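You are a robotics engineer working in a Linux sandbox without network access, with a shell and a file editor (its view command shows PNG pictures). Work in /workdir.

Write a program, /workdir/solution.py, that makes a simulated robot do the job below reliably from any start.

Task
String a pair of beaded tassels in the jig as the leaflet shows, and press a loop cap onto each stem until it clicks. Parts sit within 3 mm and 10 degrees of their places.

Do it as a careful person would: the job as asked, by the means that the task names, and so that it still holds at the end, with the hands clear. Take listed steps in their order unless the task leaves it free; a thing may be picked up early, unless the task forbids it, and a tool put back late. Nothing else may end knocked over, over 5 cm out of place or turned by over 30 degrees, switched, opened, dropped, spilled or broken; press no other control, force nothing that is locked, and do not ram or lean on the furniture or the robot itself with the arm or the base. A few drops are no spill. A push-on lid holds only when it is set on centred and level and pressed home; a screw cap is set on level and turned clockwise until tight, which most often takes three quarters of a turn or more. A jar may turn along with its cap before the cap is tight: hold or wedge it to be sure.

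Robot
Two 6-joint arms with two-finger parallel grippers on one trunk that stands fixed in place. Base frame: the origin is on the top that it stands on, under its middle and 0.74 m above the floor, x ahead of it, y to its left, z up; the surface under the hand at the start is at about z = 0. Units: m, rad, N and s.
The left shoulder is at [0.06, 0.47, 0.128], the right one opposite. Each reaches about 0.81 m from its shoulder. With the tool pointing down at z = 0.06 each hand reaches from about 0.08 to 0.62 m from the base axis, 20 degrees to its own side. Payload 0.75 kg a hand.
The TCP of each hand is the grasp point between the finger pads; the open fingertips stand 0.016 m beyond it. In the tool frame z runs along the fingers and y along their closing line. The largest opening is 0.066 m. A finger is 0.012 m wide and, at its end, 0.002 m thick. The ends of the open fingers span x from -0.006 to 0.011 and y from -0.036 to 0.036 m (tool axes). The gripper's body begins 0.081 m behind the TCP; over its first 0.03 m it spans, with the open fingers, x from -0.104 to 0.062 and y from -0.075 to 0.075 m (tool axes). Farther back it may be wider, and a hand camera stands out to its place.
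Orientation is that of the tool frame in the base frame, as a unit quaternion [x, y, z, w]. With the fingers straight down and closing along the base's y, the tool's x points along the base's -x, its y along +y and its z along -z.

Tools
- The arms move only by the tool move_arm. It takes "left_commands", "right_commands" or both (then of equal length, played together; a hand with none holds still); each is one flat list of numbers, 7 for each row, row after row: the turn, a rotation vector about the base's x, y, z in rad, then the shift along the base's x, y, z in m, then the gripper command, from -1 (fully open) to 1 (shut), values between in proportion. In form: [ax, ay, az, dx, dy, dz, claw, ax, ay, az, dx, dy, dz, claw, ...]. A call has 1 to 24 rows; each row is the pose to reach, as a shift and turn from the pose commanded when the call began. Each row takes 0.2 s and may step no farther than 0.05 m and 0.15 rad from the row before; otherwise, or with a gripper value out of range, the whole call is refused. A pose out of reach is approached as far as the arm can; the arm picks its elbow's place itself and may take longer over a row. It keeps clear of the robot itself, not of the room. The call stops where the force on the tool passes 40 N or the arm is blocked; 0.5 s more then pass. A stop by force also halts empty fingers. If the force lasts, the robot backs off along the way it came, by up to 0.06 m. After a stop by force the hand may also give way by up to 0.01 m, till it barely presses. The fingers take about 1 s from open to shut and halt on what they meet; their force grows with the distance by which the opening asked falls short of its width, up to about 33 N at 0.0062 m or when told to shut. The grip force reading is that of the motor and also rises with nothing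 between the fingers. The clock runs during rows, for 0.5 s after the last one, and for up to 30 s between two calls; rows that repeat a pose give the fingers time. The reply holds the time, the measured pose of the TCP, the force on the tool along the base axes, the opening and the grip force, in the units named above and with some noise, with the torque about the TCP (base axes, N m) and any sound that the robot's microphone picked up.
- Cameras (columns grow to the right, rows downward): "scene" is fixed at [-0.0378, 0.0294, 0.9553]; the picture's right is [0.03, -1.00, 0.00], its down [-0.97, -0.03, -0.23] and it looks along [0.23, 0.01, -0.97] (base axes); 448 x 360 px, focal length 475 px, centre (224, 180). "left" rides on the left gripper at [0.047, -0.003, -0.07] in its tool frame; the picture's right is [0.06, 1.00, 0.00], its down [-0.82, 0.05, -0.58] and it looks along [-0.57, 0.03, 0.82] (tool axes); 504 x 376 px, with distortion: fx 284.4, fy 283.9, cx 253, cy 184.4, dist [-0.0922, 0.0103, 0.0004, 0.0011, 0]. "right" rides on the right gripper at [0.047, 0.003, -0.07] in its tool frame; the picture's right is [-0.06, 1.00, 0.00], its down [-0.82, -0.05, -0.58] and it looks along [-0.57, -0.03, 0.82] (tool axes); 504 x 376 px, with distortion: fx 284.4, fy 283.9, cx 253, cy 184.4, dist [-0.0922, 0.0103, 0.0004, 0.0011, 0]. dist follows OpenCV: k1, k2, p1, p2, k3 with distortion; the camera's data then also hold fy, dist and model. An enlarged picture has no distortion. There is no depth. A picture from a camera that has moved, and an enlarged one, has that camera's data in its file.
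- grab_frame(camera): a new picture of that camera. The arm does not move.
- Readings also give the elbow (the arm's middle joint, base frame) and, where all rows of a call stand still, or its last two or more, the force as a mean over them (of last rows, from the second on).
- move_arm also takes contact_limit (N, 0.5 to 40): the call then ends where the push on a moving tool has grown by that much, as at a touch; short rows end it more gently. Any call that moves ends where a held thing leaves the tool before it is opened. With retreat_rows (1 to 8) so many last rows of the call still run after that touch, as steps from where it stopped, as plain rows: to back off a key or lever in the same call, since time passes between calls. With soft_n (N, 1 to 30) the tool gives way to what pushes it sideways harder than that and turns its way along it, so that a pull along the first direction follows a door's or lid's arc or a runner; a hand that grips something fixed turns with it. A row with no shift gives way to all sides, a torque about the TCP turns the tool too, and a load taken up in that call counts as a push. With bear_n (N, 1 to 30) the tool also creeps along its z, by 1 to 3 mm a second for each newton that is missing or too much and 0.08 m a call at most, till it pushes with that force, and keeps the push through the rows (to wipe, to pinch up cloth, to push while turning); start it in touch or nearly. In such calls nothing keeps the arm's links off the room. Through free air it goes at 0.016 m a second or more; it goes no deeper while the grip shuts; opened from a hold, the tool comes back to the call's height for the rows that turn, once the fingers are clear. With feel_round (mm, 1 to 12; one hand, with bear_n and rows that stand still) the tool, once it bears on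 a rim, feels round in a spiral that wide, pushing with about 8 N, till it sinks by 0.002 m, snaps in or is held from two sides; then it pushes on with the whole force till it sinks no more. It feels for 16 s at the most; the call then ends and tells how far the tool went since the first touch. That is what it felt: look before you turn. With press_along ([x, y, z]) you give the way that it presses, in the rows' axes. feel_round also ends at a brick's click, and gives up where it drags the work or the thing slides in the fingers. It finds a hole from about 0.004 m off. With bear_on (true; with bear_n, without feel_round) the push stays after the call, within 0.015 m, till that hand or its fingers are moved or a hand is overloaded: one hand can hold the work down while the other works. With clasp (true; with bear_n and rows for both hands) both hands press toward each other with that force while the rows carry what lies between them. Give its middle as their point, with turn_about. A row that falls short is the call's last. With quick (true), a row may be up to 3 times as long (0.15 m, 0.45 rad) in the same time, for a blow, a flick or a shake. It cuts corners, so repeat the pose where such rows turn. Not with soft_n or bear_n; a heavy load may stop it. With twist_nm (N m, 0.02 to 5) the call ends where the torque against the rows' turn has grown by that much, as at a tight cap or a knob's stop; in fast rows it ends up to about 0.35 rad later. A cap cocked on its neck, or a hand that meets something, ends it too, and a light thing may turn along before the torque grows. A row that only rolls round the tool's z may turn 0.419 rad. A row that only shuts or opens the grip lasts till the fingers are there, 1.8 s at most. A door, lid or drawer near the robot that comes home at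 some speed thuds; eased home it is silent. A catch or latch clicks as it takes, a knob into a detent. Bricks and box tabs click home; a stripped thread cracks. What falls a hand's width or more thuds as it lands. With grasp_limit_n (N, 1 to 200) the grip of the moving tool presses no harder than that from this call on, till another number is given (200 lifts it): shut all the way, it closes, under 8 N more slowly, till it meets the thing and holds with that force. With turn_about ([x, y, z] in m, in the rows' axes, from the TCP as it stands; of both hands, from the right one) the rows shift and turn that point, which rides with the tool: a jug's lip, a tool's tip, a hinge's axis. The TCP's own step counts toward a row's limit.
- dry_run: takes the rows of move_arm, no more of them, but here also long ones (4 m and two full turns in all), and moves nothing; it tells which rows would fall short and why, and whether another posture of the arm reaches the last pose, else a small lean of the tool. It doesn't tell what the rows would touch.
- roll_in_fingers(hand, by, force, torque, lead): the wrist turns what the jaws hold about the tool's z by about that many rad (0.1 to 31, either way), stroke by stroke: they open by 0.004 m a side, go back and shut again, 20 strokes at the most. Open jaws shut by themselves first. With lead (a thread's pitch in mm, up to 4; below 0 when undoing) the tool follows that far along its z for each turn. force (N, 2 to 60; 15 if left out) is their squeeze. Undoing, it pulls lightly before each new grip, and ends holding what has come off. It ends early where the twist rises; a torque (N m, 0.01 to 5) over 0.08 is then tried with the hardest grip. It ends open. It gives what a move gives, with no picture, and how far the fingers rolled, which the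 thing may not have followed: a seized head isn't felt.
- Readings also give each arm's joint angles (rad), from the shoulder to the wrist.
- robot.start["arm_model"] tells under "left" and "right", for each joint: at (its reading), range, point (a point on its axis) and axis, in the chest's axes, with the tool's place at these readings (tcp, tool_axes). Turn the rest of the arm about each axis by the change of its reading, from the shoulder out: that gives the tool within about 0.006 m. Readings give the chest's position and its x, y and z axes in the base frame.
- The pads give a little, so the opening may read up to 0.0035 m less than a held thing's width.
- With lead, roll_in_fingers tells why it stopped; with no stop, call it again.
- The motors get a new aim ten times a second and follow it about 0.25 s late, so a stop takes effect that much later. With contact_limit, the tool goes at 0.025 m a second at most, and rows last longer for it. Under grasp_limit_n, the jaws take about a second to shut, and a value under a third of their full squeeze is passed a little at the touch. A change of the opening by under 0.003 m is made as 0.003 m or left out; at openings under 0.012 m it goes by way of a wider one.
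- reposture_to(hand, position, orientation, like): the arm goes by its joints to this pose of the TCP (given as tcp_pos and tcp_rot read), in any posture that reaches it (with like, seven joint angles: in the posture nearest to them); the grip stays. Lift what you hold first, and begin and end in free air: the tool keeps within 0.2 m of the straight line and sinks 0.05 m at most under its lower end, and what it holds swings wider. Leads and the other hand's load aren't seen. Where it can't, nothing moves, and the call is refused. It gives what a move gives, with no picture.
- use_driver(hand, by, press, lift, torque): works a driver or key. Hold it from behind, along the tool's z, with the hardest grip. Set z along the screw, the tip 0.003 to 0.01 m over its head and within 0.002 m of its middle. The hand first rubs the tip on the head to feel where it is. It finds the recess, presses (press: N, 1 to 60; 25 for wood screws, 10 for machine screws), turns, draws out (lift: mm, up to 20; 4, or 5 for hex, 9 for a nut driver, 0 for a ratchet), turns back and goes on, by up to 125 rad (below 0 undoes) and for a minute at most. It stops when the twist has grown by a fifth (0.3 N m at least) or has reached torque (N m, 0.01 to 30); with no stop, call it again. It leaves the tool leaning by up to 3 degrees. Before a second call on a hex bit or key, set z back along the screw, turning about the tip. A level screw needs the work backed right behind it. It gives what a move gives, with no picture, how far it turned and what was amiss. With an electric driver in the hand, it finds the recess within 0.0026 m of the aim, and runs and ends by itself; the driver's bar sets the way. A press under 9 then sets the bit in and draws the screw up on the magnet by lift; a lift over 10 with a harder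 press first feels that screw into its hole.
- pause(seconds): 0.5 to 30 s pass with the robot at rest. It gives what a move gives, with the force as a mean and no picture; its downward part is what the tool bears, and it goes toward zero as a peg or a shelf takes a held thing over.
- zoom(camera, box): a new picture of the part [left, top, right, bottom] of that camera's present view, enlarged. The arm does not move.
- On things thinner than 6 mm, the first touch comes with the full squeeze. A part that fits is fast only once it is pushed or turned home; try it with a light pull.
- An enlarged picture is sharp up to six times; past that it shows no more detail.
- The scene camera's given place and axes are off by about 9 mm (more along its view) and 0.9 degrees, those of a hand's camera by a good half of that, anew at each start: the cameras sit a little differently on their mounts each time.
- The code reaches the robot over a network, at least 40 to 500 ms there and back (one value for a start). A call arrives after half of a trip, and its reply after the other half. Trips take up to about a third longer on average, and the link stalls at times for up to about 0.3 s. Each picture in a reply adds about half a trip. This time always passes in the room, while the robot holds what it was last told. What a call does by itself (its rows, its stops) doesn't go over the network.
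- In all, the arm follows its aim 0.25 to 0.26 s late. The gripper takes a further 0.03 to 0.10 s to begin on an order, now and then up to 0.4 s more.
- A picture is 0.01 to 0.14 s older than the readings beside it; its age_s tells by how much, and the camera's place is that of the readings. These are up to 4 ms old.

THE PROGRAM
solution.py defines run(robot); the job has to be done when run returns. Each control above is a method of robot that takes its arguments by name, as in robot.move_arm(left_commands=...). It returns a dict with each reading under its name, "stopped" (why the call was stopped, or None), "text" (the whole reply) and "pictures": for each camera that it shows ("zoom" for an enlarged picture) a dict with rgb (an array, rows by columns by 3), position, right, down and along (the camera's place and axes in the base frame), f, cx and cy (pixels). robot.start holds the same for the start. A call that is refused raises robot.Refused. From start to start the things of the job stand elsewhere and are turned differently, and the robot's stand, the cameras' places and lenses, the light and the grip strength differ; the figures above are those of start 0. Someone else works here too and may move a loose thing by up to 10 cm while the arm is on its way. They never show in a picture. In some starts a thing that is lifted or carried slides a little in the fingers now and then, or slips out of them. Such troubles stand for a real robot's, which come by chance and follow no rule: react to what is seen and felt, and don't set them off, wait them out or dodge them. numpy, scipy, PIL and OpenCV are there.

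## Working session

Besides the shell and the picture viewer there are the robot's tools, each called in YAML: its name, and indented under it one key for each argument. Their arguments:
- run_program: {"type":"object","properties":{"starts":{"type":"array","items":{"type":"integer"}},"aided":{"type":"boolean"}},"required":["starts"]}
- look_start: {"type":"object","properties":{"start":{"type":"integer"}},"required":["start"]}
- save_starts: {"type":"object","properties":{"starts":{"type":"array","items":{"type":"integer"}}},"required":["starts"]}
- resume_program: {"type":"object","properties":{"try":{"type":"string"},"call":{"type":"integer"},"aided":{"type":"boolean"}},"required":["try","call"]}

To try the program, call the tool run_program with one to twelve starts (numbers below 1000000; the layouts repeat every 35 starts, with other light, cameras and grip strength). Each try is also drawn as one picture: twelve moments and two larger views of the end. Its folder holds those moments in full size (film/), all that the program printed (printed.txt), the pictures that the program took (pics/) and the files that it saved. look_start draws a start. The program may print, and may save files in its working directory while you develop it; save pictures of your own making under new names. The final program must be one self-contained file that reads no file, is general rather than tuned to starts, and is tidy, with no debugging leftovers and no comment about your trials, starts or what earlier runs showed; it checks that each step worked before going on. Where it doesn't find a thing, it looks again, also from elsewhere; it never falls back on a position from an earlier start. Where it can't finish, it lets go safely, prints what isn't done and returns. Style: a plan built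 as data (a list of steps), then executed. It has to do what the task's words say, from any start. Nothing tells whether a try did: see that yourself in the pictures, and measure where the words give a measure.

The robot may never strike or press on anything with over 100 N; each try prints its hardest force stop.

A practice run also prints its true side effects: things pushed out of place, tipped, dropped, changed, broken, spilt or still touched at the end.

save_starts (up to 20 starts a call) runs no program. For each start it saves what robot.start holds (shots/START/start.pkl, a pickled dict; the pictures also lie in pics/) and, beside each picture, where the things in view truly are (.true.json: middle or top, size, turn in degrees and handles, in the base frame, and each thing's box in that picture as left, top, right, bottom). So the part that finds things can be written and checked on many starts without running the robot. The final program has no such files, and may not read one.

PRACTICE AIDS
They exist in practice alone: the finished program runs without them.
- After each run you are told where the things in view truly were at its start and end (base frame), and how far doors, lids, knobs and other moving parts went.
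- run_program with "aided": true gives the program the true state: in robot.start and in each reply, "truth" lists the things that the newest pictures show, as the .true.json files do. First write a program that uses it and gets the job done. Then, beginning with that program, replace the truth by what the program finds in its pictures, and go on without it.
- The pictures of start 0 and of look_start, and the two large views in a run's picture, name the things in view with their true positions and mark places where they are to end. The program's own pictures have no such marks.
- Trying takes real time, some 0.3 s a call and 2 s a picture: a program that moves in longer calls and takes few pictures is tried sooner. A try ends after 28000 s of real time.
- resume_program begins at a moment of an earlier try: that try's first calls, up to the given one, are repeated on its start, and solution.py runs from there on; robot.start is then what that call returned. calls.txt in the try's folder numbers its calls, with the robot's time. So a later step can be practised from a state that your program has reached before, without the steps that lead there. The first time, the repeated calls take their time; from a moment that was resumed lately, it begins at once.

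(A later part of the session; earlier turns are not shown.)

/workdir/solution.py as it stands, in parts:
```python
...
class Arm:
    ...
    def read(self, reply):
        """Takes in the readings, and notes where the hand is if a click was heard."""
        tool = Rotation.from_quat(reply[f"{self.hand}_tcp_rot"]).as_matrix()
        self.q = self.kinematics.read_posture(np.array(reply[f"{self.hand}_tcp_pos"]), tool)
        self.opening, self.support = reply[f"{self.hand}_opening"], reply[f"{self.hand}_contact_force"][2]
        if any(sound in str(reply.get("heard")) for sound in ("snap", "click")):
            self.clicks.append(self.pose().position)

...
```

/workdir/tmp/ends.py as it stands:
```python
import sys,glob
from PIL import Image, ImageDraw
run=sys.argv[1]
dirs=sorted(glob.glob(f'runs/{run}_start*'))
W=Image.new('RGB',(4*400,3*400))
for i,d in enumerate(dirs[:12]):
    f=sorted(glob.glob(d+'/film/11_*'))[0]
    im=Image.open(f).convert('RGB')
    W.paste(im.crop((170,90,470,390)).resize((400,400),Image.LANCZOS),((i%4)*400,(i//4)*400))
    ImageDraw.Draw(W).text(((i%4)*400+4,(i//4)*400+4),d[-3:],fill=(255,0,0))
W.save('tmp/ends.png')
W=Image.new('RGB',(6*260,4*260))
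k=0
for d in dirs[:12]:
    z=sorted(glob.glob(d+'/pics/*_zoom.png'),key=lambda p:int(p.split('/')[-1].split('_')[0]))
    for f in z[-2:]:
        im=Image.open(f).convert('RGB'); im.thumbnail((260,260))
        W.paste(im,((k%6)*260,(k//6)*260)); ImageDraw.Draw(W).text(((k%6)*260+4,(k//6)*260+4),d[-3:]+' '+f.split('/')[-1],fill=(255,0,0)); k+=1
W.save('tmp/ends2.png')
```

View /workdir/tmp/m.png

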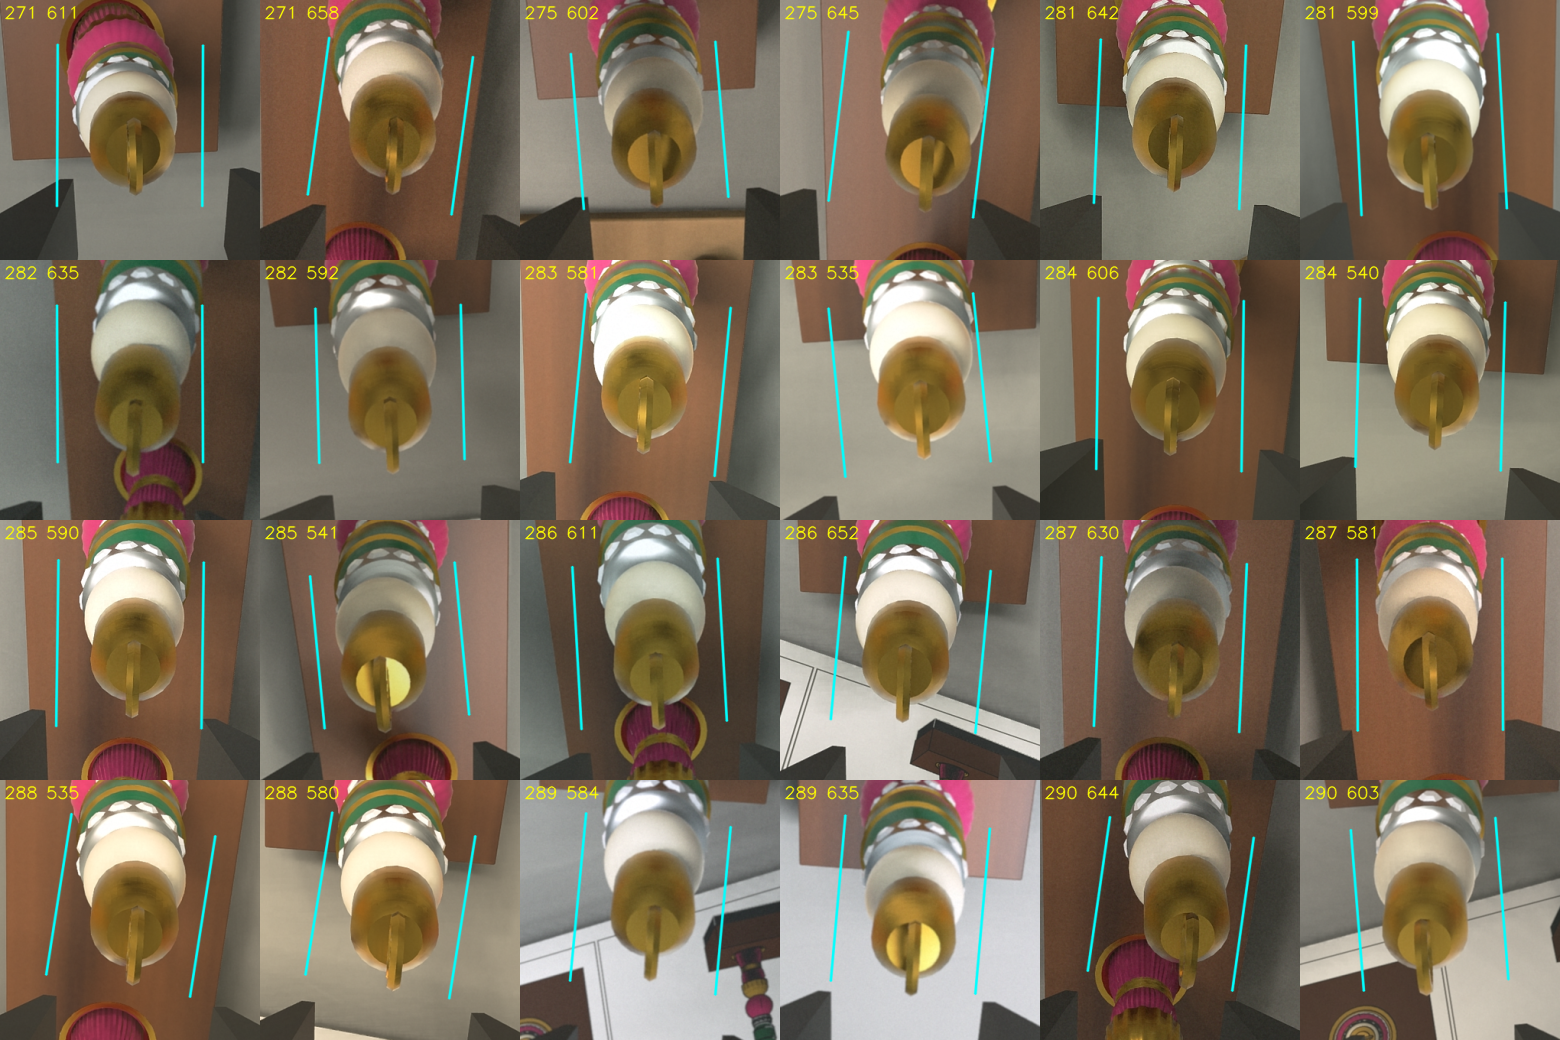

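run_program:
  starts: [291,292,293,294,295,296,297,298,299,300,301,302]

```text
start 291: the program ran to its end; ended at 1081 s after 553 calls; force stops 0; side effects: none; picture: runs/057_start291/film.png
truly, at the start (base frame, m): tassel jig middle [0.188, -0.025, 0.021], turned 131.0 degrees; pink tassel middle [0.309, 0.261, 0.09], turned 90.0 degrees; brass bell cap middle [0.253, 0.261, 0.016], turned 90.0 degrees; pink silk ball middle [0.309, 0.205, 0.02], turned 90.0 degrees; stone spacer middle [0.165, 0.21, 0.009], turned -166.0 degrees; green drum bead middle [0.214, 0.202, 0.019], turned -131.0 degrees; stone spacer middle [0.309, 0.149, 0.013], turned 90.0 degrees; pearl bead middle [0.253, 0.205, 0.015], turned 90.0 degrees; pink tassel middle [0.309, -0.281, 0.09], turned 90.0 degrees; brass bell cap middle [0.253, -0.281, 0.016], turned 90.0 degrees; pink silk ball middle [0.197, -0.225, 0.02], turned 90.0 degrees; stone spacer middle [0.181, -0.135, 0.008], turned 161.0 degrees; green drum bead middle [0.314, -0.233, 0.02], turned -130.0 degrees; stone spacer middle [0.309, -0.169, 0.013], turned 90.0 degrees; pearl bead middle [0.197, -0.281, 0.015], turned 90.0 degrees; brass loop cap middle [0.194, 0.123, 0.015], turned -3.0 degrees
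truly, at the end (base frame, m): tassel jig middle [0.188, -0.025, 0.021], turned 131.0 degrees; pink tassel middle [0.156, 0.013, 0.096], turned 24.0 degrees; brass bell cap middle [0.156, 0.014, 0.084], turned 38.0 degrees; pink silk ball middle [0.156, 0.013, 0.103], turned 54.0 degrees; stone spacer middle [0.156, 0.013, 0.15], turned -153.0 degrees; green drum bead middle [0.156, 0.013, 0.135], turned -156.0 degrees; stone spacer middle [0.157, 0.012, 0.119], turned 20.0 degrees; pearl bead middle [0.157, 0.013, 0.162], turned 37.0 degrees; pink tassel middle [0.221, -0.062, 0.096], turned 113.0 degrees; brass bell cap middle [0.221, -0.062, 0.084], turned 110.0 degrees; pink silk ball middle [0.221, -0.062, 0.103], turned 115.0 degrees; stone spacer middle [0.221, -0.062, 0.15], turned 142.0 degrees; green drum bead middle [0.221, -0.062, 0.135], turned -110.0 degrees; stone spacer middle [0.222, -0.062, 0.119], turned 111.0 degrees; pearl bead middle [0.221, -0.062, 0.162], turned 106.0 degrees; brass loop cap middle [0.156, 0.013, 0.183], turned -49.0 degrees
Both tassels are strung and both caps have clicked.

start 292: the program ran to its end; ended at 906 s after 621 calls; force stops 0; side effects: none; picture: runs/057_start292/film.png
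truly, at the start (base frame, m): tassel jig middle [0.299, 0.013, 0.021], turned -143.0 degrees; pink tassel middle [0.359, 0.261, 0.09], turned 90.0 degrees; brass bell cap middle [0.311, 0.276, 0.016], turned 7.0 degrees; pink silk ball middle [0.359, 0.205, 0.02], turned 90.0 degrees; stone spacer middle [0.247, 0.205, 0.013], turned 90.0 degrees; green drum bead middle [0.257, 0.067, 0.01], turned -138.0 degrees; stone spacer middle [0.359, 0.149, 0.013], turned 90.0 degrees; pearl bead middle [0.176, 0.23, 0.007], turned 4.0 degrees; pink tassel middle [0.359, -0.281, 0.09], turned 90.0 degrees; brass bell cap middle [0.303, -0.281, 0.016], turned 90.0 degrees; pink silk ball middle [0.238, -0.127, 0.012], turned -11.0 degrees; stone spacer middle [0.301, -0.132, 0.005], turned -150.0 degrees; green drum bead middle [0.241, -0.324, 0.01], turned 0.0 degrees; stone spacer middle [0.359, -0.169, 0.013], turned 90.0 degrees; pearl bead middle [0.406, -0.233, 0.008], turned -85.0 degrees; brass loop cap middle [0.299, 0.099, 0.006], turned -80.0 degrees
truly, at the end (base frame, m): tassel jig middle [0.299, 0.013, 0.021], turned -143.0 degrees; pink tassel middle [0.339, 0.043, 0.096], turned 91.0 degrees; brass bell cap middle [0.339, 0.043, 0.084], turned 1.0 degrees; pink silk ball middle [0.339, 0.043, 0.103], turned 63.0 degrees; stone spacer middle [0.339, 0.043, 0.119], turned 99.0 degrees; green drum bead middle [0.339, 0.043, 0.135], turned -56.0 degrees; stone spacer middle [0.339, 0.043, 0.15], turned 124.0 degrees; pearl bead middle [0.339, 0.043, 0.162], turned -52.0 degrees; pink tassel middle [0.259, -0.018, 0.096], turned 141.0 degrees; brass bell cap middle [0.259, -0.017, 0.084], turned 92.0 degrees; pink silk ball middle [0.259, -0.017, 0.103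], turned -4.0 degrees; stone spacer middle [0.259, -0.017, 0.15], turned -135.0 degrees; green drum bead middle [0.259, -0.017, 0.135], turned 83.0 degrees; stone spacer middle [0.259, -0.017, 0.119], turned 119.0 degrees; pearl bead middle [0.259, -0.018, 0.162], turned -150.0 degrees; brass loop cap middle [0.339, 0.043, 0.182], turned -142.0 degrees
Both tassels are strung and both caps have clicked.

start 293: the program ran to its end; ended at 955 s after 577 calls; force stops 0; side effects: none; picture: runs/057_start293/film.png
truly, at the start (base frame, m): tassel jig middle [0.248, -0.012, 0.021], turned 133.0 degrees; pink tassel middle [0.359, 0.261, 0.09], turned 90.0 degrees; brass bell cap middle [0.314, 0.252, 0.016], turned -170.0 degrees; pink silk ball middle [0.359, 0.205, 0.02], turned 90.0 degrees; stone spacer middle [0.225, 0.24, 0.013], turned -157.0 degrees; green drum bead middle [0.244, 0.28, 0.019], turned 62.0 degrees; stone spacer middle [0.359, 0.149, 0.013], turned 90.0 degrees; pearl bead middle [0.303, 0.205, 0.015], turned 90.0 degrees; pink tassel middle [0.359, -0.281, 0.09], turned 90.0 degrees; brass bell cap middle [0.299, -0.297, 0.016], turned -27.0 degrees; pink silk ball middle [0.247, -0.225, 0.02], turned 90.0 degrees; stone spacer middle [0.247, -0.169, 0.013], turned 90.0 degrees; green drum bead middle [0.385, -0.227, 0.019], turned 131.0 degrees; stone spacer middle [0.211, -0.281, 0.005], turned -162.0 degrees; pearl bead middle [0.249, -0.305, 0.015], turned -18.0 degrees; brass loop cap middle [0.252, 0.124, 0.015], turned -159.0 degrees
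truly, at the end (base frame, m): tassel jig middle [0.248, -0.012, 0.021], turned 133.0 degrees; pink tassel middle [0.214, 0.025, 0.096], turned 59.0 degrees; brass bell cap middle [0.214, 0.025, 0.084], turned 172.0 degrees; pink silk ball middle [0.214, 0.025, 0.103], turned 64.0 degrees; stone spacer middle [0.214, 0.024, 0.119], turned -171.0 degrees; green drum bead middle [0.214, 0.025, 0.135], turned 30.0 degrees; stone spacer middle [0.214, 0.025, 0.15], turned 59.0 degrees; pearl bead middle [0.213, 0.025, 0.162], turned 90.0 degrees; pink tassel middle [0.283, -0.048, 0.096], turned 142.0 degrees; stone spacer middle [0.283, -0.048, 0.15], turned 90.0 degrees; green drum bead middle [0.283, -0.048, 0.135], turned 162.0 degrees; pearl bead middle [0.283, -0.048, 0.162], turned 19.0 degrees; brass loop cap middle [0.214, 0.025, 0.182], turned -46.0 degrees; brass loop cap middle [0.283, -0.048, 0.182], turned 133.0 degrees; yellow t-shirt middle [0.372, -0.494, 0.009], its own corners (two of the hem, then the upper outer ends) [[0.438, -0.373, 0.002], [0.431, -0.374, 0.016], [0.509, -0.475, 0.009], [0.519, -0.485, 0.01]], the middle of its top edge [0.276, -0.397, 0.023], 32% lying open; pink scarf middle [0.395, 0.458, 0.018], its own corners [[0.434, 0.434, 0.001], [0.495, 0.54, 0.001], [0.3, 0.551, 0.001], [0.266, 0.391, 0.001]], 37% lying open
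Both tassels are strung and both caps have clicked.

start 294: the program ran to its end; ended at 918 s after 555 calls; force stops 0; side effects: none; picture: runs/057_start294/film.png
truly, at the start (base frame, m): tassel jig middle [0.253, -0.076, 0.021], turned -86.0 degrees; pink tassel middle [0.359, 0.211, 0.09], turned 90.0 degrees; brass bell cap middle [0.273, 0.231, 0.016], turned 179.0 degrees; pink silk ball middle [0.372, 0.032, 0.012], turned -25.0 degrees; stone spacer middle [0.23, 0.169, 0.013], turned 72.0 degrees; green drum bead middle [0.204, 0.223, 0.01], turned -90.0 degrees; stone spacer middle [0.385, 0.117, 0.013], turned -64.0 degrees; pearl bead middle [0.303, 0.155, 0.015], turned 90.0 degrees; pink tassel middle [0.359, -0.331, 0.09], turned 90.0 degrees; brass bell cap middle [0.303, -0.331, 0.016], turned 90.0 degrees; pink silk ball middle [0.247, -0.275, 0.02], turned 90.0 degrees; stone spacer middle [0.285, -0.273, 0.013], turned 92.0 degrees; green drum bead middle [0.381, -0.283, 0.019], turned -42.0 degrees; stone spacer middle [0.395, -0.187, 0.005], turned -9.0 degrees; pearl bead middle [0.195, -0.353, 0.007], turned 170.0 degrees; brass loop cap middle [0.286, 0.056, 0.007], turned -146.0 degrees
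truly, at the end (base frame, m): tassel jig middle [0.253, -0.076, 0.021], turned -86.0 degrees; pink tassel middle [0.25, -0.027, 0.096], turned 93.0 degrees; brass bell cap middle [0.25, -0.026, 0.084], turned -156.0 degrees; pink silk ball middle [0.25, -0.027, 0.103], turned -82.0 degrees; stone spacer middle [0.249, -0.027, 0.119], turned -165.0 degrees; green drum bead middle [0.25, -0.027, 0.135], turned -3.0 degrees; stone spacer middle [0.249, -0.027, 0.15], turned -3.0 degrees; pearl bead middle [0.25, -0.027, 0.162], turned 122.0 degrees; pink tassel middle [0.256, -0.126, 0.096], turned 72.0 degrees; brass bell cap middle [0.255, -0.125, 0.084], turned 69.0 degrees; pink silk ball middle [0.256, -0.125, 0.103], turned 50.0 degrees; stone spacer middle [0.256, -0.126, 0.119], turned 55.0 degrees; green drum bead middle [0.256, -0.126, 0.135], turned -66.0 degrees; stone spacer middle [0.256, -0.126, 0.15], turned -30.0 degrees; pearl bead middle [0.255, -0.125, 0.162], turned 158.0 degrees; brass loop cap middle [0.25, -0.027, 0.182], turned 94.0 degrees
Both tassels are strung and both caps have clicked.

start 295: the program ran to its end; ended at 814 s after 542 calls; force stops 0; side effects: none; picture: runs/057_start295/film.png
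truly, at the start (base frame, m): tassel jig middle [0.249, 0.102, 0.021], turned 38.0 degrees; pink tassel middle [0.359, 0.361, 0.09], turned 90.0 degrees; brass bell cap middle [0.283, 0.36, 0.016], turned -98.0 degrees; pink silk ball middle [0.373, 0.314, 0.02], turned 42.0 degrees; stone spacer middle [0.294, 0.321, 0.013], turned -177.0 degrees; green drum bead middle [0.26, 0.288, 0.019], turned -105.0 degrees; stone spacer middle [0.393, 0.243, 0.008], turned 97.0 degrees; pink tassel middle [0.36, -0.183, 0.09], turned 90.0 degrees; brass bell cap middle [0.291, -0.216, 0.013], turned 122.0 degrees; pink silk ball middle [0.248, -0.127, 0.02], turned 90.0 degrees; stone spacer middle [0.249, -0.071, 0.013], turned 90.0 degrees; green drum bead middle [0.42, -0.075, 0.011], turned -63.0 degrees; stone spacer middle [0.347, -0.057, 0.013], turned 114.0 degrees; pearl bead middle [0.227, -0.227, 0.008], turned 147.0 degrees; brass loop cap middle [0.297, -0.157, 0.015], turned -98.0 degrees; red drum bead middle [0.305, -0.071, 0.019], turned 90.0 degrees
truly, at the end (base frame, m): tassel jig middle [0.249, 0.102, 0.021], turned 38.0 degrees; pink tassel middle [0.288, 0.133, 0.096], turned 57.0 degrees; brass bell cap middle [0.287, 0.133, 0.084], turned -121.0 degrees; pink silk ball middle [0.288, 0.133, 0.103], turned 31.0 degrees; stone spacer middle [0.288, 0.133, 0.119], turned 161.0 degrees; green drum bead middle [0.288, 0.133, 0.135], turned -133.0 degrees; stone spacer middle [0.288, 0.133, 0.15], turned 83.0 degrees; pearl bead middle [0.288, 0.132, 0.162], turned 164.0 degrees; pink tassel middle [0.209, 0.071, 0.096], turned 164.0 degrees; brass bell cap middle [0.21, 0.072, 0.084], turned -124.0 degrees; pink silk ball middle [0.209, 0.071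, 0.103], turned -165.0 degrees; stone spacer middle [0.209, 0.072, 0.119], turned 9.0 degrees; green drum bead middle [0.21, 0.072, 0.135], turned -17.0 degrees; stone spacer middle [0.21, 0.072, 0.15], turned 160.0 degrees; pearl bead middle [0.209, 0.071, 0.162], turned 146.0 degrees; brass loop cap middle [0.288, 0.133, 0.182], turned -142.0 degrees
Both tassels are strung and both caps have clicked.

start 296: the program ran to its end; ended at 1119 s after 584 calls; force stops 0; side effects: none; picture: runs/057_start296/film.png
truly, at the start (base frame, m): tassel jig middle [0.321, -0.06, 0.021], turned 179.0 degrees; pink tassel middle [0.359, 0.261, 0.09], turned 90.0 degrees; brass bell cap middle [0.303, 0.261, 0.016], turned 90.0 degrees; pink silk ball middle [0.197, 0.328, 0.012], turned 76.0 degrees; stone spacer middle [0.247, 0.205, 0.013], turned 90.0 degrees; green drum bead middle [0.266, 0.278, 0.019], turned 81.0 degrees; stone spacer middle [0.359, 0.149, 0.013], turned 90.0 degrees; pearl bead middle [0.136, 0.23, 0.007], turned 115.0 degrees; pink tassel middle [0.359, -0.281, 0.09], turned 90.0 degrees; brass bell cap middle [0.303, -0.281, 0.016], turned 90.0 degrees; pink silk ball middle [0.233, -0.223, 0.02], turned 87.0 degrees; stone spacer middle [0.309, -0.21, 0.013], turned -175.0 degrees; green drum bead middle [0.375, -0.188, 0.019], turned 8.0 degrees; stone spacer middle [0.388, -0.133, 0.005], turned 125.0 degrees; pearl bead middle [0.247, -0.281, 0.015], turned 90.0 degrees; brass loop cap middle [0.233, 0.115, 0.01], turned -108.0 degrees
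truly, at the end (base frame, m): tassel jig middle [0.321, -0.06, 0.021], turned 179.0 degrees; pink tassel middle [0.271, -0.058, 0.096], turned 18.0 degrees; brass bell cap middle [0.271, -0.058, 0.084], turned 143.0 degrees; pink silk ball middle [0.271, -0.058, 0.103], turned -110.0 degrees; stone spacer middle [0.271, -0.058, 0.119], turned 93.0 degrees; green drum bead middle [0.271, -0.058, 0.135], turned 113.0 degrees; stone spacer middle [0.271, -0.058, 0.15], turned 118.0 degrees; pearl bead middle [0.271, -0.057, 0.162], turned -16.0 degrees; pink tassel middle [0.371, -0.061, 0.096], turned 107.0 degrees; brass bell cap middle [0.371, -0.06, 0.084], turned 38.0 degrees; pink silk ball middle [0.371, -0.061, 0.103], turned 145.0 degrees; stone spacer middle [0.371, -0.06, 0.119], turned -110.0 degrees; green drum bead middle [0.371, -0.06, 0.135], turned 131.0 degrees; stone spacer middle [0.371, -0.06, 0.15], turned -140.0 degrees; pearl bead middle [0.371, -0.06, 0.162], turned 120.0 degrees; brass loop cap middle [0.271, -0.058, 0.182], turned -1.0 degrees
Both tassels are strung and both caps have clicked.

start 297: the program ran to its end; ended at 996 s after 605 calls; force stops 0; side effects: none; picture: runs/057_start297/film.png
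truly, at the start (base frame, m): tassel jig middle [0.206, -0.021, 0.021], turned 33.0 degrees; pink tassel middle [0.309, 0.261, 0.09], turned 90.0 degrees; brass bell cap middle [0.253, 0.261, 0.016], turned 90.0 degrees; pink silk ball middle [0.309, 0.205, 0.02], turned 90.0 degrees; stone spacer middle [0.215, 0.241, 0.013], turned -70.0 degrees; green drum bead middle [0.258, 0.098, 0.011], turned -11.0 degrees; stone spacer middle [0.313, 0.11, 0.005], turned -173.0 degrees; pearl bead middle [0.097, 0.204, 0.007], turned -22.0 degrees; pink tassel middle [0.309, -0.281, 0.09], turned 90.0 degrees; brass bell cap middle [0.253, -0.281, 0.016], turned 90.0 degrees; pink silk ball middle [0.219, -0.232, 0.02], turned 150.0 degrees; stone spacer middle [0.291, -0.222, 0.013], turned 128.0 degrees; green drum bead middle [0.395, -0.235, 0.01], turned 73.0 degrees; stone spacer middle [0.323, -0.132, 0.005], turned 96.0 degrees; pearl bead middle [0.171, -0.184, 0.015], turned 71.0 degrees; brass loop cap middle [0.165, 0.159, 0.011], turned -169.0 degrees
truly, at the end (base frame, m): tassel jig middle [0.206, -0.021, 0.021], turned 33.0 degrees; pink tassel middle [0.248, 0.007, 0.096], turned -27.0 degrees; brass bell cap middle [0.248, 0.006, 0.084], turned 21.0 degrees; pink silk ball middle [0.249, 0.006, 0.103], turned -43.0 degrees; stone spacer middle [0.248, 0.007, 0.119], turned -138.0 degrees; green drum bead middle [0.249, 0.006, 0.135], turned -51.0 degrees; stone spacer middle [0.249, 0.007, 0.15], turned 90.0 degrees; pearl bead middle [0.249, 0.007, 0.162], turned -73.0 degrees; pink tassel middle [0.164, -0.047, 0.096], turned 114.0 degrees; brass bell cap middle [0.163, -0.047, 0.084], turned 116.0 degrees; pink silk ball middle [0.163, -0.047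, 0.103], turned 153.0 degrees; stone spacer middle [0.165, -0.047, 0.119], turned 114.0 degrees; green drum bead middle [0.164, -0.047, 0.135], turned 71.0 degrees; stone spacer middle [0.164, -0.048, 0.15], turned 122.0 degrees; pearl bead middle [0.163, -0.047, 0.162], turned 103.0 degrees; brass loop cap middle [0.164, -0.047, 0.182], turned 33.0 degrees
Trouble on the right stem: there is no way to string the loop cap as it is held.
Both tassels are strung and both caps have clicked.

start 298: the program ran to its end; ended at 897 s after 531 calls; force stops 0; side effects: none; picture: runs/057_start298/film.png
truly, at the start (base frame, m): tassel jig middle [0.192, 0.069, 0.021], turned 29.0 degrees; pink tassel middle [0.309, 0.361, 0.09], turned 90.0 degrees; brass bell cap middle [0.189, 0.234, 0.016], turned -33.0 degrees; pink silk ball middle [0.309, 0.305, 0.02], turned 90.0 degrees; stone spacer middle [0.197, 0.322, 0.013], turned -66.0 degrees; green drum bead middle [0.197, 0.361, 0.019], turned 90.0 degrees; stone spacer middle [0.309, 0.249, 0.013], turned 90.0 degrees; pink tassel middle [0.309, -0.181, 0.09], turned 90.0 degrees; brass bell cap middle [0.253, -0.181, 0.016], turned 90.0 degrees; pink silk ball middle [0.197, -0.125, 0.02], turned 90.0 degrees; stone spacer middle [0.292, -0.03, 0.005], turned -133.0 degrees; green drum bead middle [0.153, -0.076, 0.01], turned 91.0 degrees; stone spacer middle [0.322, -0.12, 0.013], turned 91.0 degrees; pearl bead middle [0.19, -0.237, 0.007], turned -102.0 degrees; brass loop cap middle [0.278, 0.194, 0.007], turned 123.0 degrees; brass loop cap middle [0.253, -0.125, 0.02], turned 90.0 degrees
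truly, at the end (base frame, m): tassel jig middle [0.192, 0.069, 0.021], turned 29.0 degrees; pink tassel middle [0.236, 0.094, 0.096], turned 37.0 degrees; brass bell cap middle [0.236, 0.094, 0.084], turned -52.0 degrees; pink silk ball middle [0.236, 0.094, 0.103], turned 31.0 degrees; stone spacer middle [0.236, 0.093, 0.119], turned -103.0 degrees; green drum bead middle [0.236, 0.093, 0.135], turned 35.0 degrees; stone spacer middle [0.236, 0.094, 0.15], turned 35.0 degrees; pearl bead middle [0.236, 0.094, 0.162], turned 26.0 degrees; pink tassel middle [0.149, 0.045, 0.096], turned -45.0 degrees; brass bell cap middle [0.148, 0.045, 0.084], turned 18.0 degrees; pink silk ball middle [0.149, 0.045, 0.103], turned 0.0 degrees; stone spacer middle [0.149, 0.045, 0.15], turned 139.0 degrees; green drum bead middle [0.148, 0.045, 0.135], turned -53.0 degrees; stone spacer middle [0.148, 0.045, 0.119], turned 19.0 degrees; pearl bead middle [0.148, 0.045, 0.162], turned 139.0 degrees; brass loop cap middle [0.237, 0.094, 0.183], turned 29.0 degrees
Both tassels are strung and both caps have clicked.

start 299: the program ran to its end; ended at 809 s after 539 calls; force stops 0; side effects: none; picture: runs/057_start299/film.png
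truly, at the start (base frame, m): tassel jig middle [0.272, 0.024, 0.021], turned 65.0 degrees; pink tassel middle [0.309, 0.311, 0.09], turned 90.0 degrees; brass bell cap middle [0.253, 0.311, 0.016], turned 90.0 degrees; pink silk ball middle [0.311, 0.185, 0.02], turned 11.0 degrees; stone spacer middle [0.197, 0.255, 0.013], turned 90.0 degrees; green drum bead middle [0.197, 0.311, 0.019], turned 90.0 degrees; stone spacer middle [0.161, 0.197, 0.005], turned 70.0 degrees; pearl bead middle [0.253, 0.255, 0.015], turned 90.0 degrees; pink tassel middle [0.309, -0.231, 0.09], turned 90.0 degrees; brass bell cap middle [0.253, -0.231, 0.016], turned 90.0 degrees; pink silk ball middle [0.197, -0.175, 0.02], turned 90.0 degrees; stone spacer middle [0.197, -0.119, 0.013], turned 90.0 degrees; green drum bead middle [0.309, -0.175, 0.019], turned 90.0 degrees; stone spacer middle [0.342, -0.129, 0.009], turned 56.0 degrees; pearl bead middle [0.197, -0.231, 0.015], turned 90.0 degrees; brass loop cap middle [0.197, 0.199, 0.02], turned 90.0 degrees
truly, at the end (base frame, m): tassel jig middle [0.272, 0.024, 0.021], turned 65.0 degrees; pink tassel middle [0.294, 0.07, 0.096], turned 75.0 degrees; brass bell cap middle [0.293, 0.07, 0.084], turned 79.0 degrees; pink silk ball middle [0.293, 0.07, 0.103], turned 3.0 degrees; stone spacer middle [0.293, 0.069, 0.119], turned 85.0 degrees; green drum bead middle [0.294, 0.069, 0.135], turned 87.0 degrees; stone spacer middle [0.294, 0.069, 0.15], turned 83.0 degrees; pearl bead middle [0.294, 0.07, 0.162], turned 58.0 degrees; pink tassel middle [0.251, -0.021, 0.096], turned 103.0 degrees; brass bell cap middle [0.251, -0.021, 0.084], turned 87.0 degrees; pink silk ball middle [0.251, -0.022, 0.103], turned 148.0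 degrees; stone spacer middle [0.251, -0.022, 0.119], turned 84.0 degrees; green drum bead middle [0.251, -0.022, 0.135], turned 103.0 degrees; stone spacer middle [0.251, -0.022, 0.15], turned 82.0 degrees; pearl bead middle [0.251, -0.022, 0.162], turned 103.0 degrees; brass loop cap middle [0.294, 0.07, 0.182], turned 65.0 degrees
Both tassels are strung and both caps have clicked.

start 300: the program ran to its end; ended at 989 s after 615 calls; force stops 0; side effects: none; picture: runs/057_start300/film.png
truly, at the start (base frame, m): tassel jig middle [0.236, 0.058, 0.021], turned 174.0 degrees; pink tassel middle [0.359, 0.361, 0.09], turned 90.0 degrees; brass bell cap middle [0.239, 0.26, 0.016], turned 33.0 degrees; pink silk ball middle [0.359, 0.305, 0.02], turned 90.0 degrees; stone spacer middle [0.272, 0.317, 0.013], turned -127.0 degrees; green drum bead middle [0.276, 0.387, 0.019], turned 32.0 degrees; stone spacer middle [0.373, 0.24, 0.013], turned 138.0 degrees; pearl bead middle [0.158, 0.308, 0.007], turned -119.0 degrees; pink tassel middle [0.359, -0.181, 0.09], turned 90.0 degrees; brass bell cap middle [0.303, -0.181, 0.016], turned 90.0 degrees; pink silk ball middle [0.229, -0.103, 0.02], turned 9.0 degrees; stone spacer middle [0.232, -0.032, 0.009], turned 2.0 degrees; green drum bead middle [0.359, -0.125, 0.019], turned 90.0 degrees; stone spacer middle [0.393, -0.093, 0.008], turned -100.0 degrees; pearl bead middle [0.247, -0.181, 0.015], turned 90.0 degrees; brass loop cap middle [0.309, 0.199, 0.007], turned -73.0 degrees
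truly, at the end (base frame, m): tassel jig middle [0.236, 0.058, 0.021], turned 174.0 degrees; pink tassel middle [0.186, 0.063, 0.096], turned 31.0 degrees; brass bell cap middle [0.186, 0.064, 0.084], turned 21.0 degrees; pink silk ball middle [0.187, 0.063, 0.103], turned 73.0 degrees; stone spacer middle [0.187, 0.063, 0.119], turned -154.0 degrees; green drum bead middle [0.187, 0.063, 0.135], turned -31.0 degrees; stone spacer middle [0.187, 0.063, 0.15], turned 108.0 degrees; pearl bead middle [0.186, 0.063, 0.162], turned -107.0 degrees; pink tassel middle [0.285, 0.053, 0.096], turned 141.0 degrees; brass bell cap middle [0.285, 0.054, 0.084], turned -4.0 degrees; pink silk ball middle [0.285, 0.054, 0.103], turned -1.0 degrees; stone spacer middle [0.285, 0.053, 0.119], turned 92.0 degrees; green drum bead middle [0.285, 0.053, 0.135], turned -2.0 degrees; stone spacer middle [0.285, 0.053, 0.15], turned -72.0 degrees; pearl bead middle [0.286, 0.053, 0.162], turned -16.0 degrees; brass loop cap middle [0.186, 0.063, 0.182], turned -5.0 degrees
Both tassels are strung and both caps have clicked.

start 301: the program ran to its end; ended at 854 s after 545 calls; force stops 0; side effects: none; picture: runs/057_start301/film.png
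truly, at the start (base frame, m): tassel jig middle [0.186, 0.035, 0.021], turned -146.0 degrees; pink tassel middle [0.309, 0.311, 0.09], turned 90.0 degrees; brass bell cap middle [0.253, 0.311, 0.016], turned 90.0 degrees; pink silk ball middle [0.309, 0.255, 0.02], turned 90.0 degrees; green drum bead middle [0.268, 0.246, 0.019], turned -168.0 degrees; stone spacer middle [0.316, 0.162, 0.009], turned -2.0 degrees; pearl bead middle [0.162, 0.3, 0.007], turned -148.0 degrees; pink tassel middle [0.309, -0.231, 0.09], turned 90.0 degrees; brass bell cap middle [0.252, -0.256, 0.016], turned 131.0 degrees; pink silk ball middle [0.225, -0.177, 0.02], turned 25.0 degrees; stone spacer middle [0.197, -0.119, 0.013], turned 90.0 degrees; green drum bead middle [0.309, -0.175, 0.019], turned 90.0 degrees; stone spacer middle [0.325, -0.087, 0.009], turned 54.0 degrees; pearl bead middle [0.193, -0.25, 0.015], turned -67.0 degrees; brass loop cap middle [0.304, 0.215, 0.015], turned 38.0 degrees; brass loop cap middle [0.203, -0.081, 0.007], turned -115.0 degrees
truly, at the end (base frame, m): tassel jig middle [0.186, 0.035, 0.021], turned -146.0 degrees; pink tassel middle [0.228, 0.063, 0.096], turned 74.0 degrees; brass bell cap middle [0.228, 0.062, 0.084], turned 93.0 degrees; pink silk ball middle [0.227, 0.063, 0.103], turned 69.0 degrees; stone spacer middle [0.228, 0.063, 0.15], turned 99.0 degrees; green drum bead middle [0.228, 0.063, 0.135], turned -151.0 degrees; stone spacer middle [0.228, 0.063, 0.119], turned -39.0 degrees; pearl bead middle [0.228, 0.062, 0.162], turned -143.0 degrees; pink tassel middle [0.145, 0.007, 0.096], turned -3.0 degrees; brass bell cap middle [0.145, 0.007, 0.084], turned 161.0 degrees; pink silk ball middle [0.145, 0.006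, 0.103], turned -13.0 degrees; stone spacer middle [0.145, 0.007, 0.119], turned 69.0 degrees; green drum bead middle [0.145, 0.007, 0.135], turned -43.0 degrees; stone spacer middle [0.144, 0.007, 0.15], turned 95.0 degrees; pearl bead middle [0.145, 0.006, 0.162], turned -139.0 degrees; brass loop cap middle [0.228, 0.063, 0.183], turned -146.0 degrees
Both tassels are strung and both caps have clicked.

start 302: the program ran to its end; ended at 809 s after 518 calls; force stops 0; side effects: none; picture: runs/057_start302/film.png
truly, at the start (base frame, m): tassel jig middle [0.291, 0.064, 0.021], turned 19.0 degrees; pink tassel middle [0.359, 0.361, 0.09], turned 90.0 degrees; brass bell cap middle [0.233, 0.3, 0.016], turned 160.0 degrees; pink silk ball middle [0.382, 0.318, 0.02], turned 1.0 degrees; stone spacer middle [0.213, 0.346, 0.008], turned 83.0 degrees; green drum bead middle [0.243, 0.196, 0.01], turned -12.0 degrees; stone spacer middle [0.225, 0.395, 0.008], turned -148.0 degrees; pearl bead middle [0.282, 0.319, 0.015], turned 110.0 degrees; pink tassel middle [0.359, -0.181, 0.09], turned 90.0 degrees; brass bell cap middle [0.303, -0.181, 0.016], turned 90.0 degrees; pink silk ball middle [0.247, -0.125, 0.02], turned 90.0 degrees; stone spacer middle [0.328, -0.032, 0.005], turned -150.0 degrees; green drum bead middle [0.423, -0.127, 0.011], turned -132.0 degrees; stone spacer middle [0.359, -0.069, 0.013], turned 90.0 degrees; brass loop cap middle [0.341, 0.258, 0.015], turned -78.0 degrees; brass loop cap middle [0.281, -0.114, 0.015], turned 99.0 degrees
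truly, at the end (base frame, m): tassel jig middle [0.291, 0.064, 0.021], turned 19.0 degrees; pink tassel middle [0.338, 0.08, 0.096], turned 69.0 degrees; brass bell cap middle [0.338, 0.079, 0.084], turned 138.0 degrees; pink silk ball middle [0.338, 0.079, 0.103], turned -42.0 degrees; stone spacer middle [0.338, 0.08, 0.119], turned 148.0 degrees; green drum bead middle [0.338, 0.079, 0.135], turned 145.0 degrees; stone spacer middle [0.338, 0.08, 0.15], turned 103.0 degrees; pearl bead middle [0.338, 0.08, 0.162], turned 67.0 degrees; pink tassel middle [0.244, 0.048, 0.096], turned 151.0 degrees; brass bell cap middle [0.243, 0.048, 0.084], turned -20.0 degrees; pink silk ball middle [0.243, 0.048, 0.103], turned -172.0 degrees; stone spacer middle [0.244, 0.048, 0.15], turned -162.0 degrees; green drum bead middle [0.244, 0.048, 0.135], turned 169.0 degrees; stone spacer middle [0.244, 0.048, 0.119], turned -142.0 degrees; pearl bead middle [0.244, 0.048, 0.162], turned -18.0 degrees; brass loop cap middle [0.338, 0.08, 0.183], turned 19.0 degrees
Both tassels are strung and both caps have clicked.
```

```bash
cd /workdir; export PYTHONPATH=.:tmp:$PYTHONPATH; python3 tmp/ends.py 057; python3 tmp/loops.py 057 "{291:(.188,-.025,131),292:(.299,.013,-143),293:(.248,-.012,133),294:(.253,-.076,-86),295:(.249,.102,38),296:(.321,-.06,179),297:(.206,-.021,33),298:(.192,.069,29),299:(.272,.024,65),300:(.236,.058,174),301:(.186,.035,-146),302:(.291,.064,19)}"; cmp solution.py runs/057_start302/solution.py && cmp solution.py old/solution_056.py && echo same; grep -nE "^\s*(import|from) |open\(|DEV|pickle|truth|time\.|print\(" solution.py; grep -nE "#|\"\"\"" solution.py | grep -iE "trial|start [0-9]|earlier run|debug|todo|tried"; python3 - <<'E'
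import ast,re
src=open('/workdir/solution.py').read(); t=ast.parse(src)
names=[n.name for n in ast.walk(t) if isinstance(n,(ast.FunctionDef,ast.ClassDef))]+[x.id for n in t.body if isinstance(n,ast.Assign) for tg in n.targets for x in ast.walk(tg) if isinstance(x,ast.Name)]
print('unused:',[n for n in names if len(re.findall(r'\b'+n+r'\b',src))<2])
E
grep -ihE "thud|crack" runs/05[67]_start*/calls.txt | head
```

```text
same
2:import contextlib
3:import copy
4:import itertools
5:from collections import namedtuple
7:import cv2
8:import numpy as np
9:from scipy import ndimage
10:from scipy.sparse.csgraph import dijkstra
11:from scipy.spatial.transform import Rotation
2111:            print(f"Looking again: {trouble}.")
2144:            print(f"Trouble on the {stem.arm.hand} stem: {trouble}.")
2171:        print(f"Nothing is done: {trouble}.")
2175:        print(f"Not done on the {HANDS[step.stem]} stem: {step.words}.")
2177:        print("Both tassels are strung and both caps have clicked.")
unused: []
```

View /workdir/tmp/ends.png

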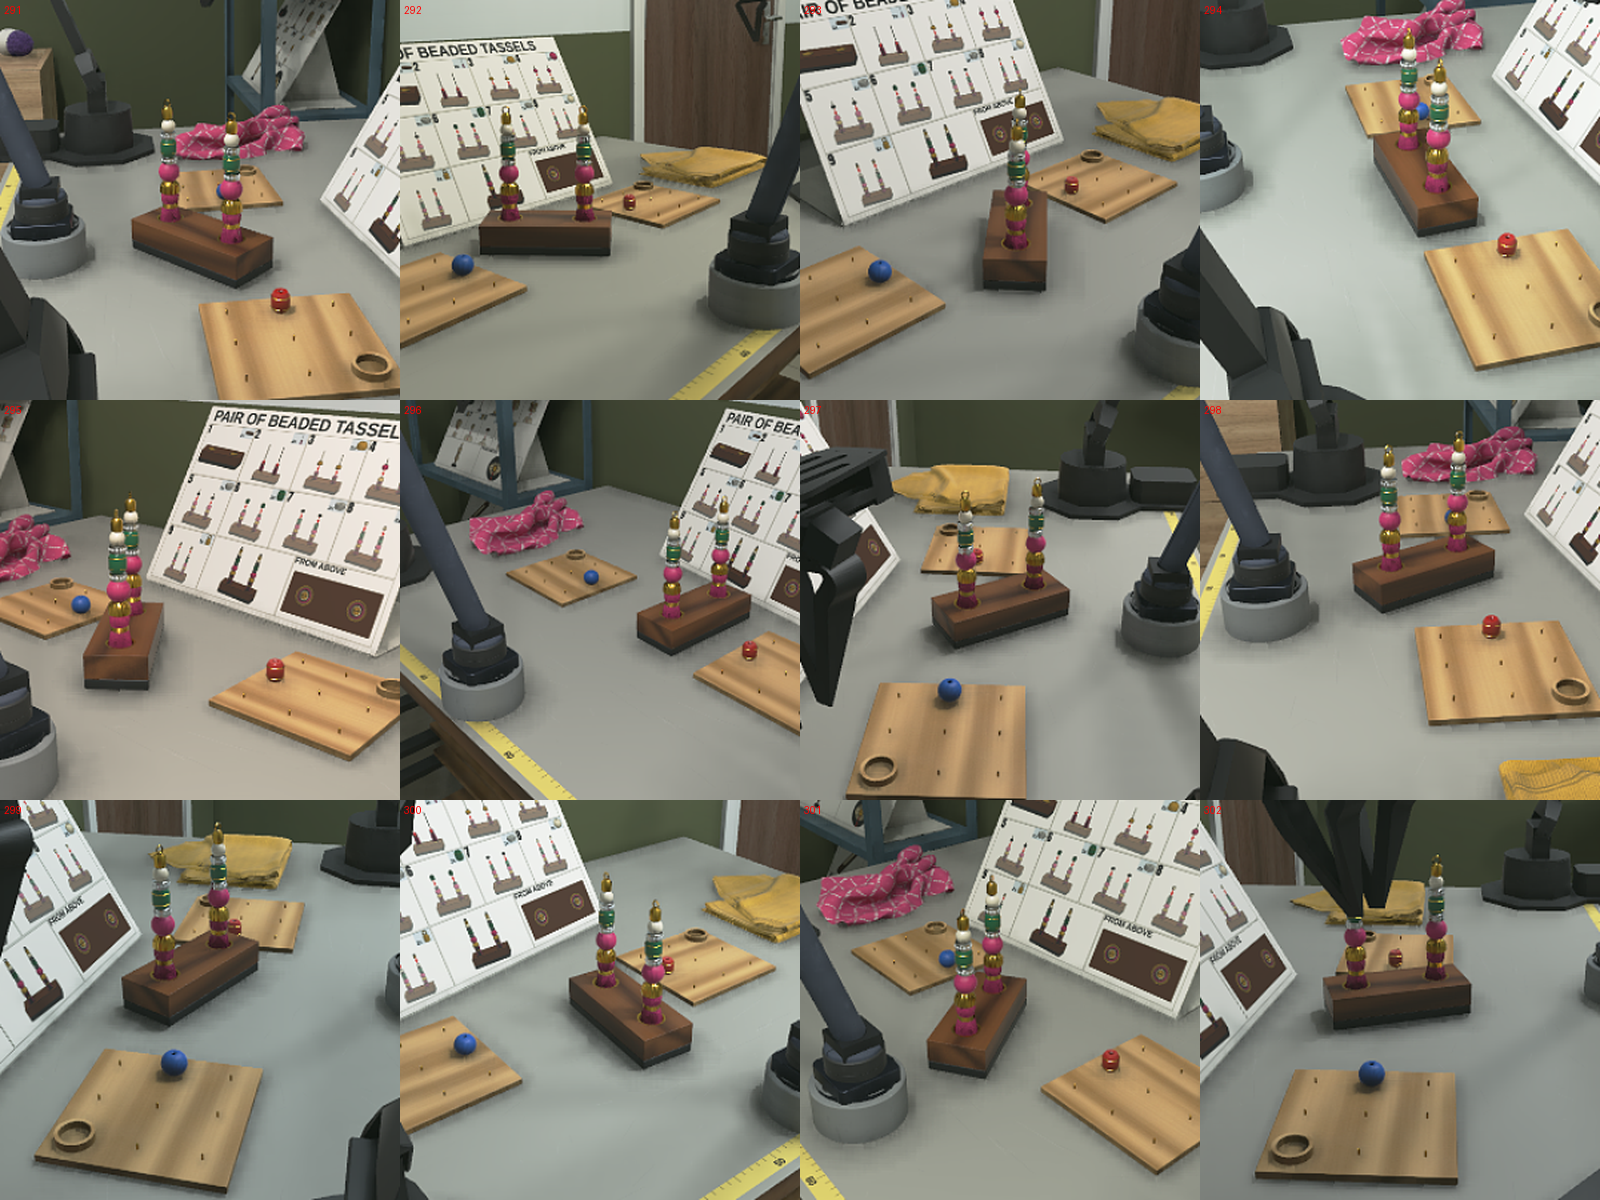

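View /workdir/tmp/m.png

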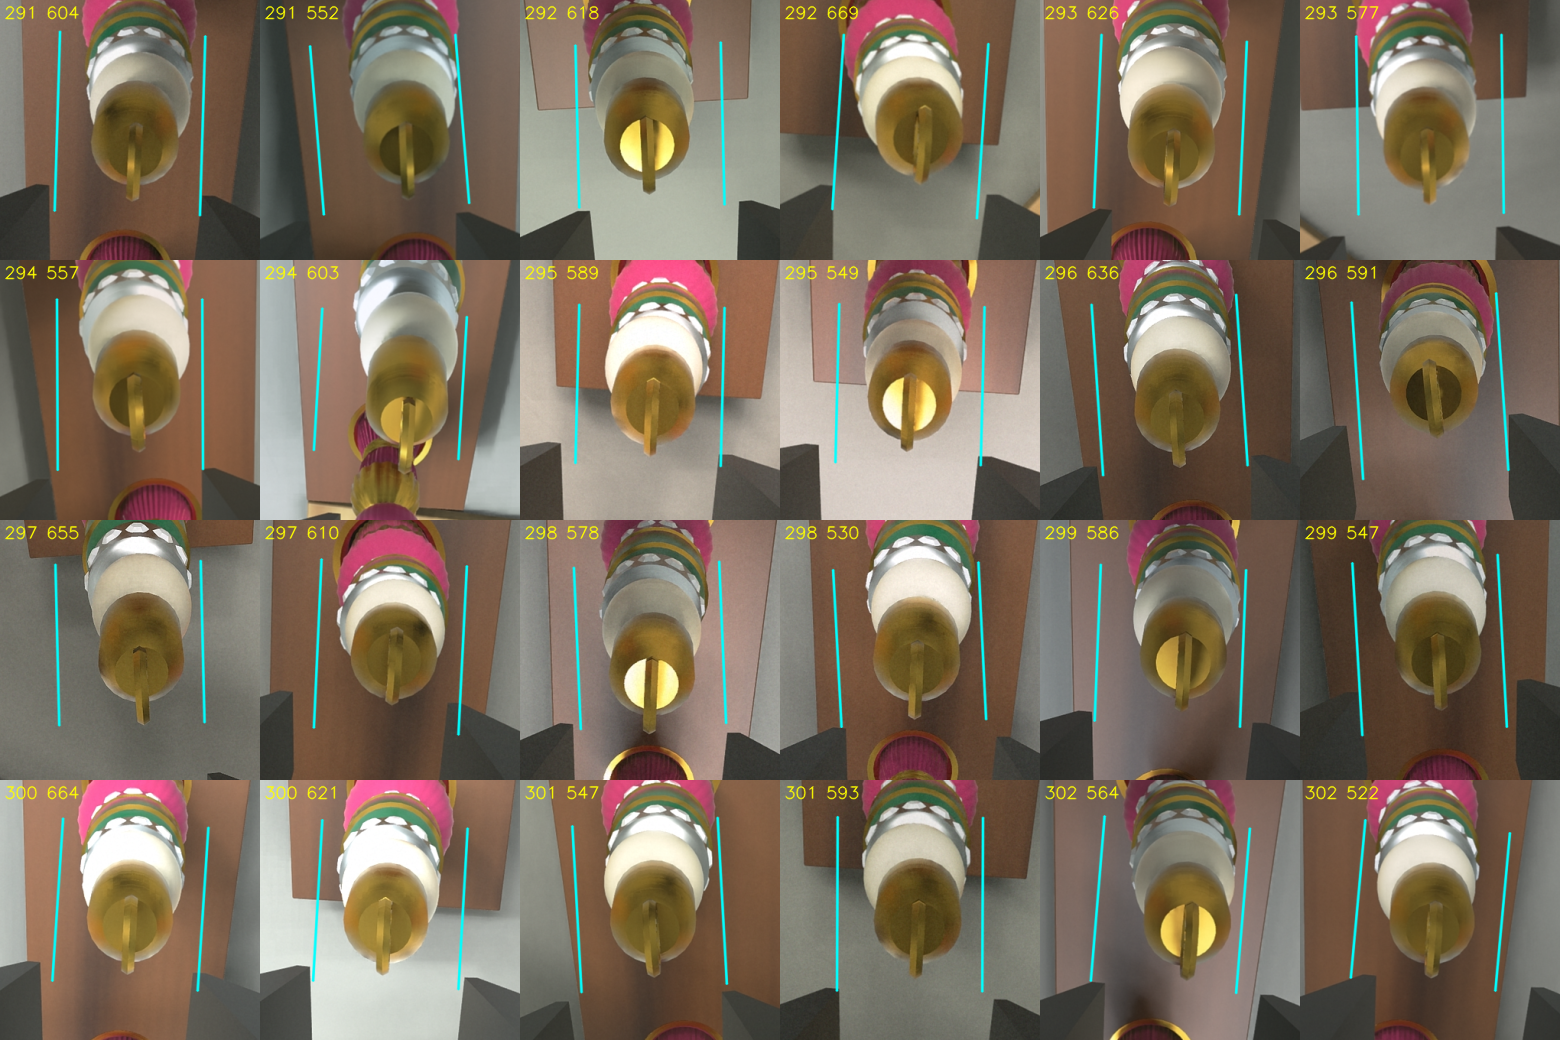

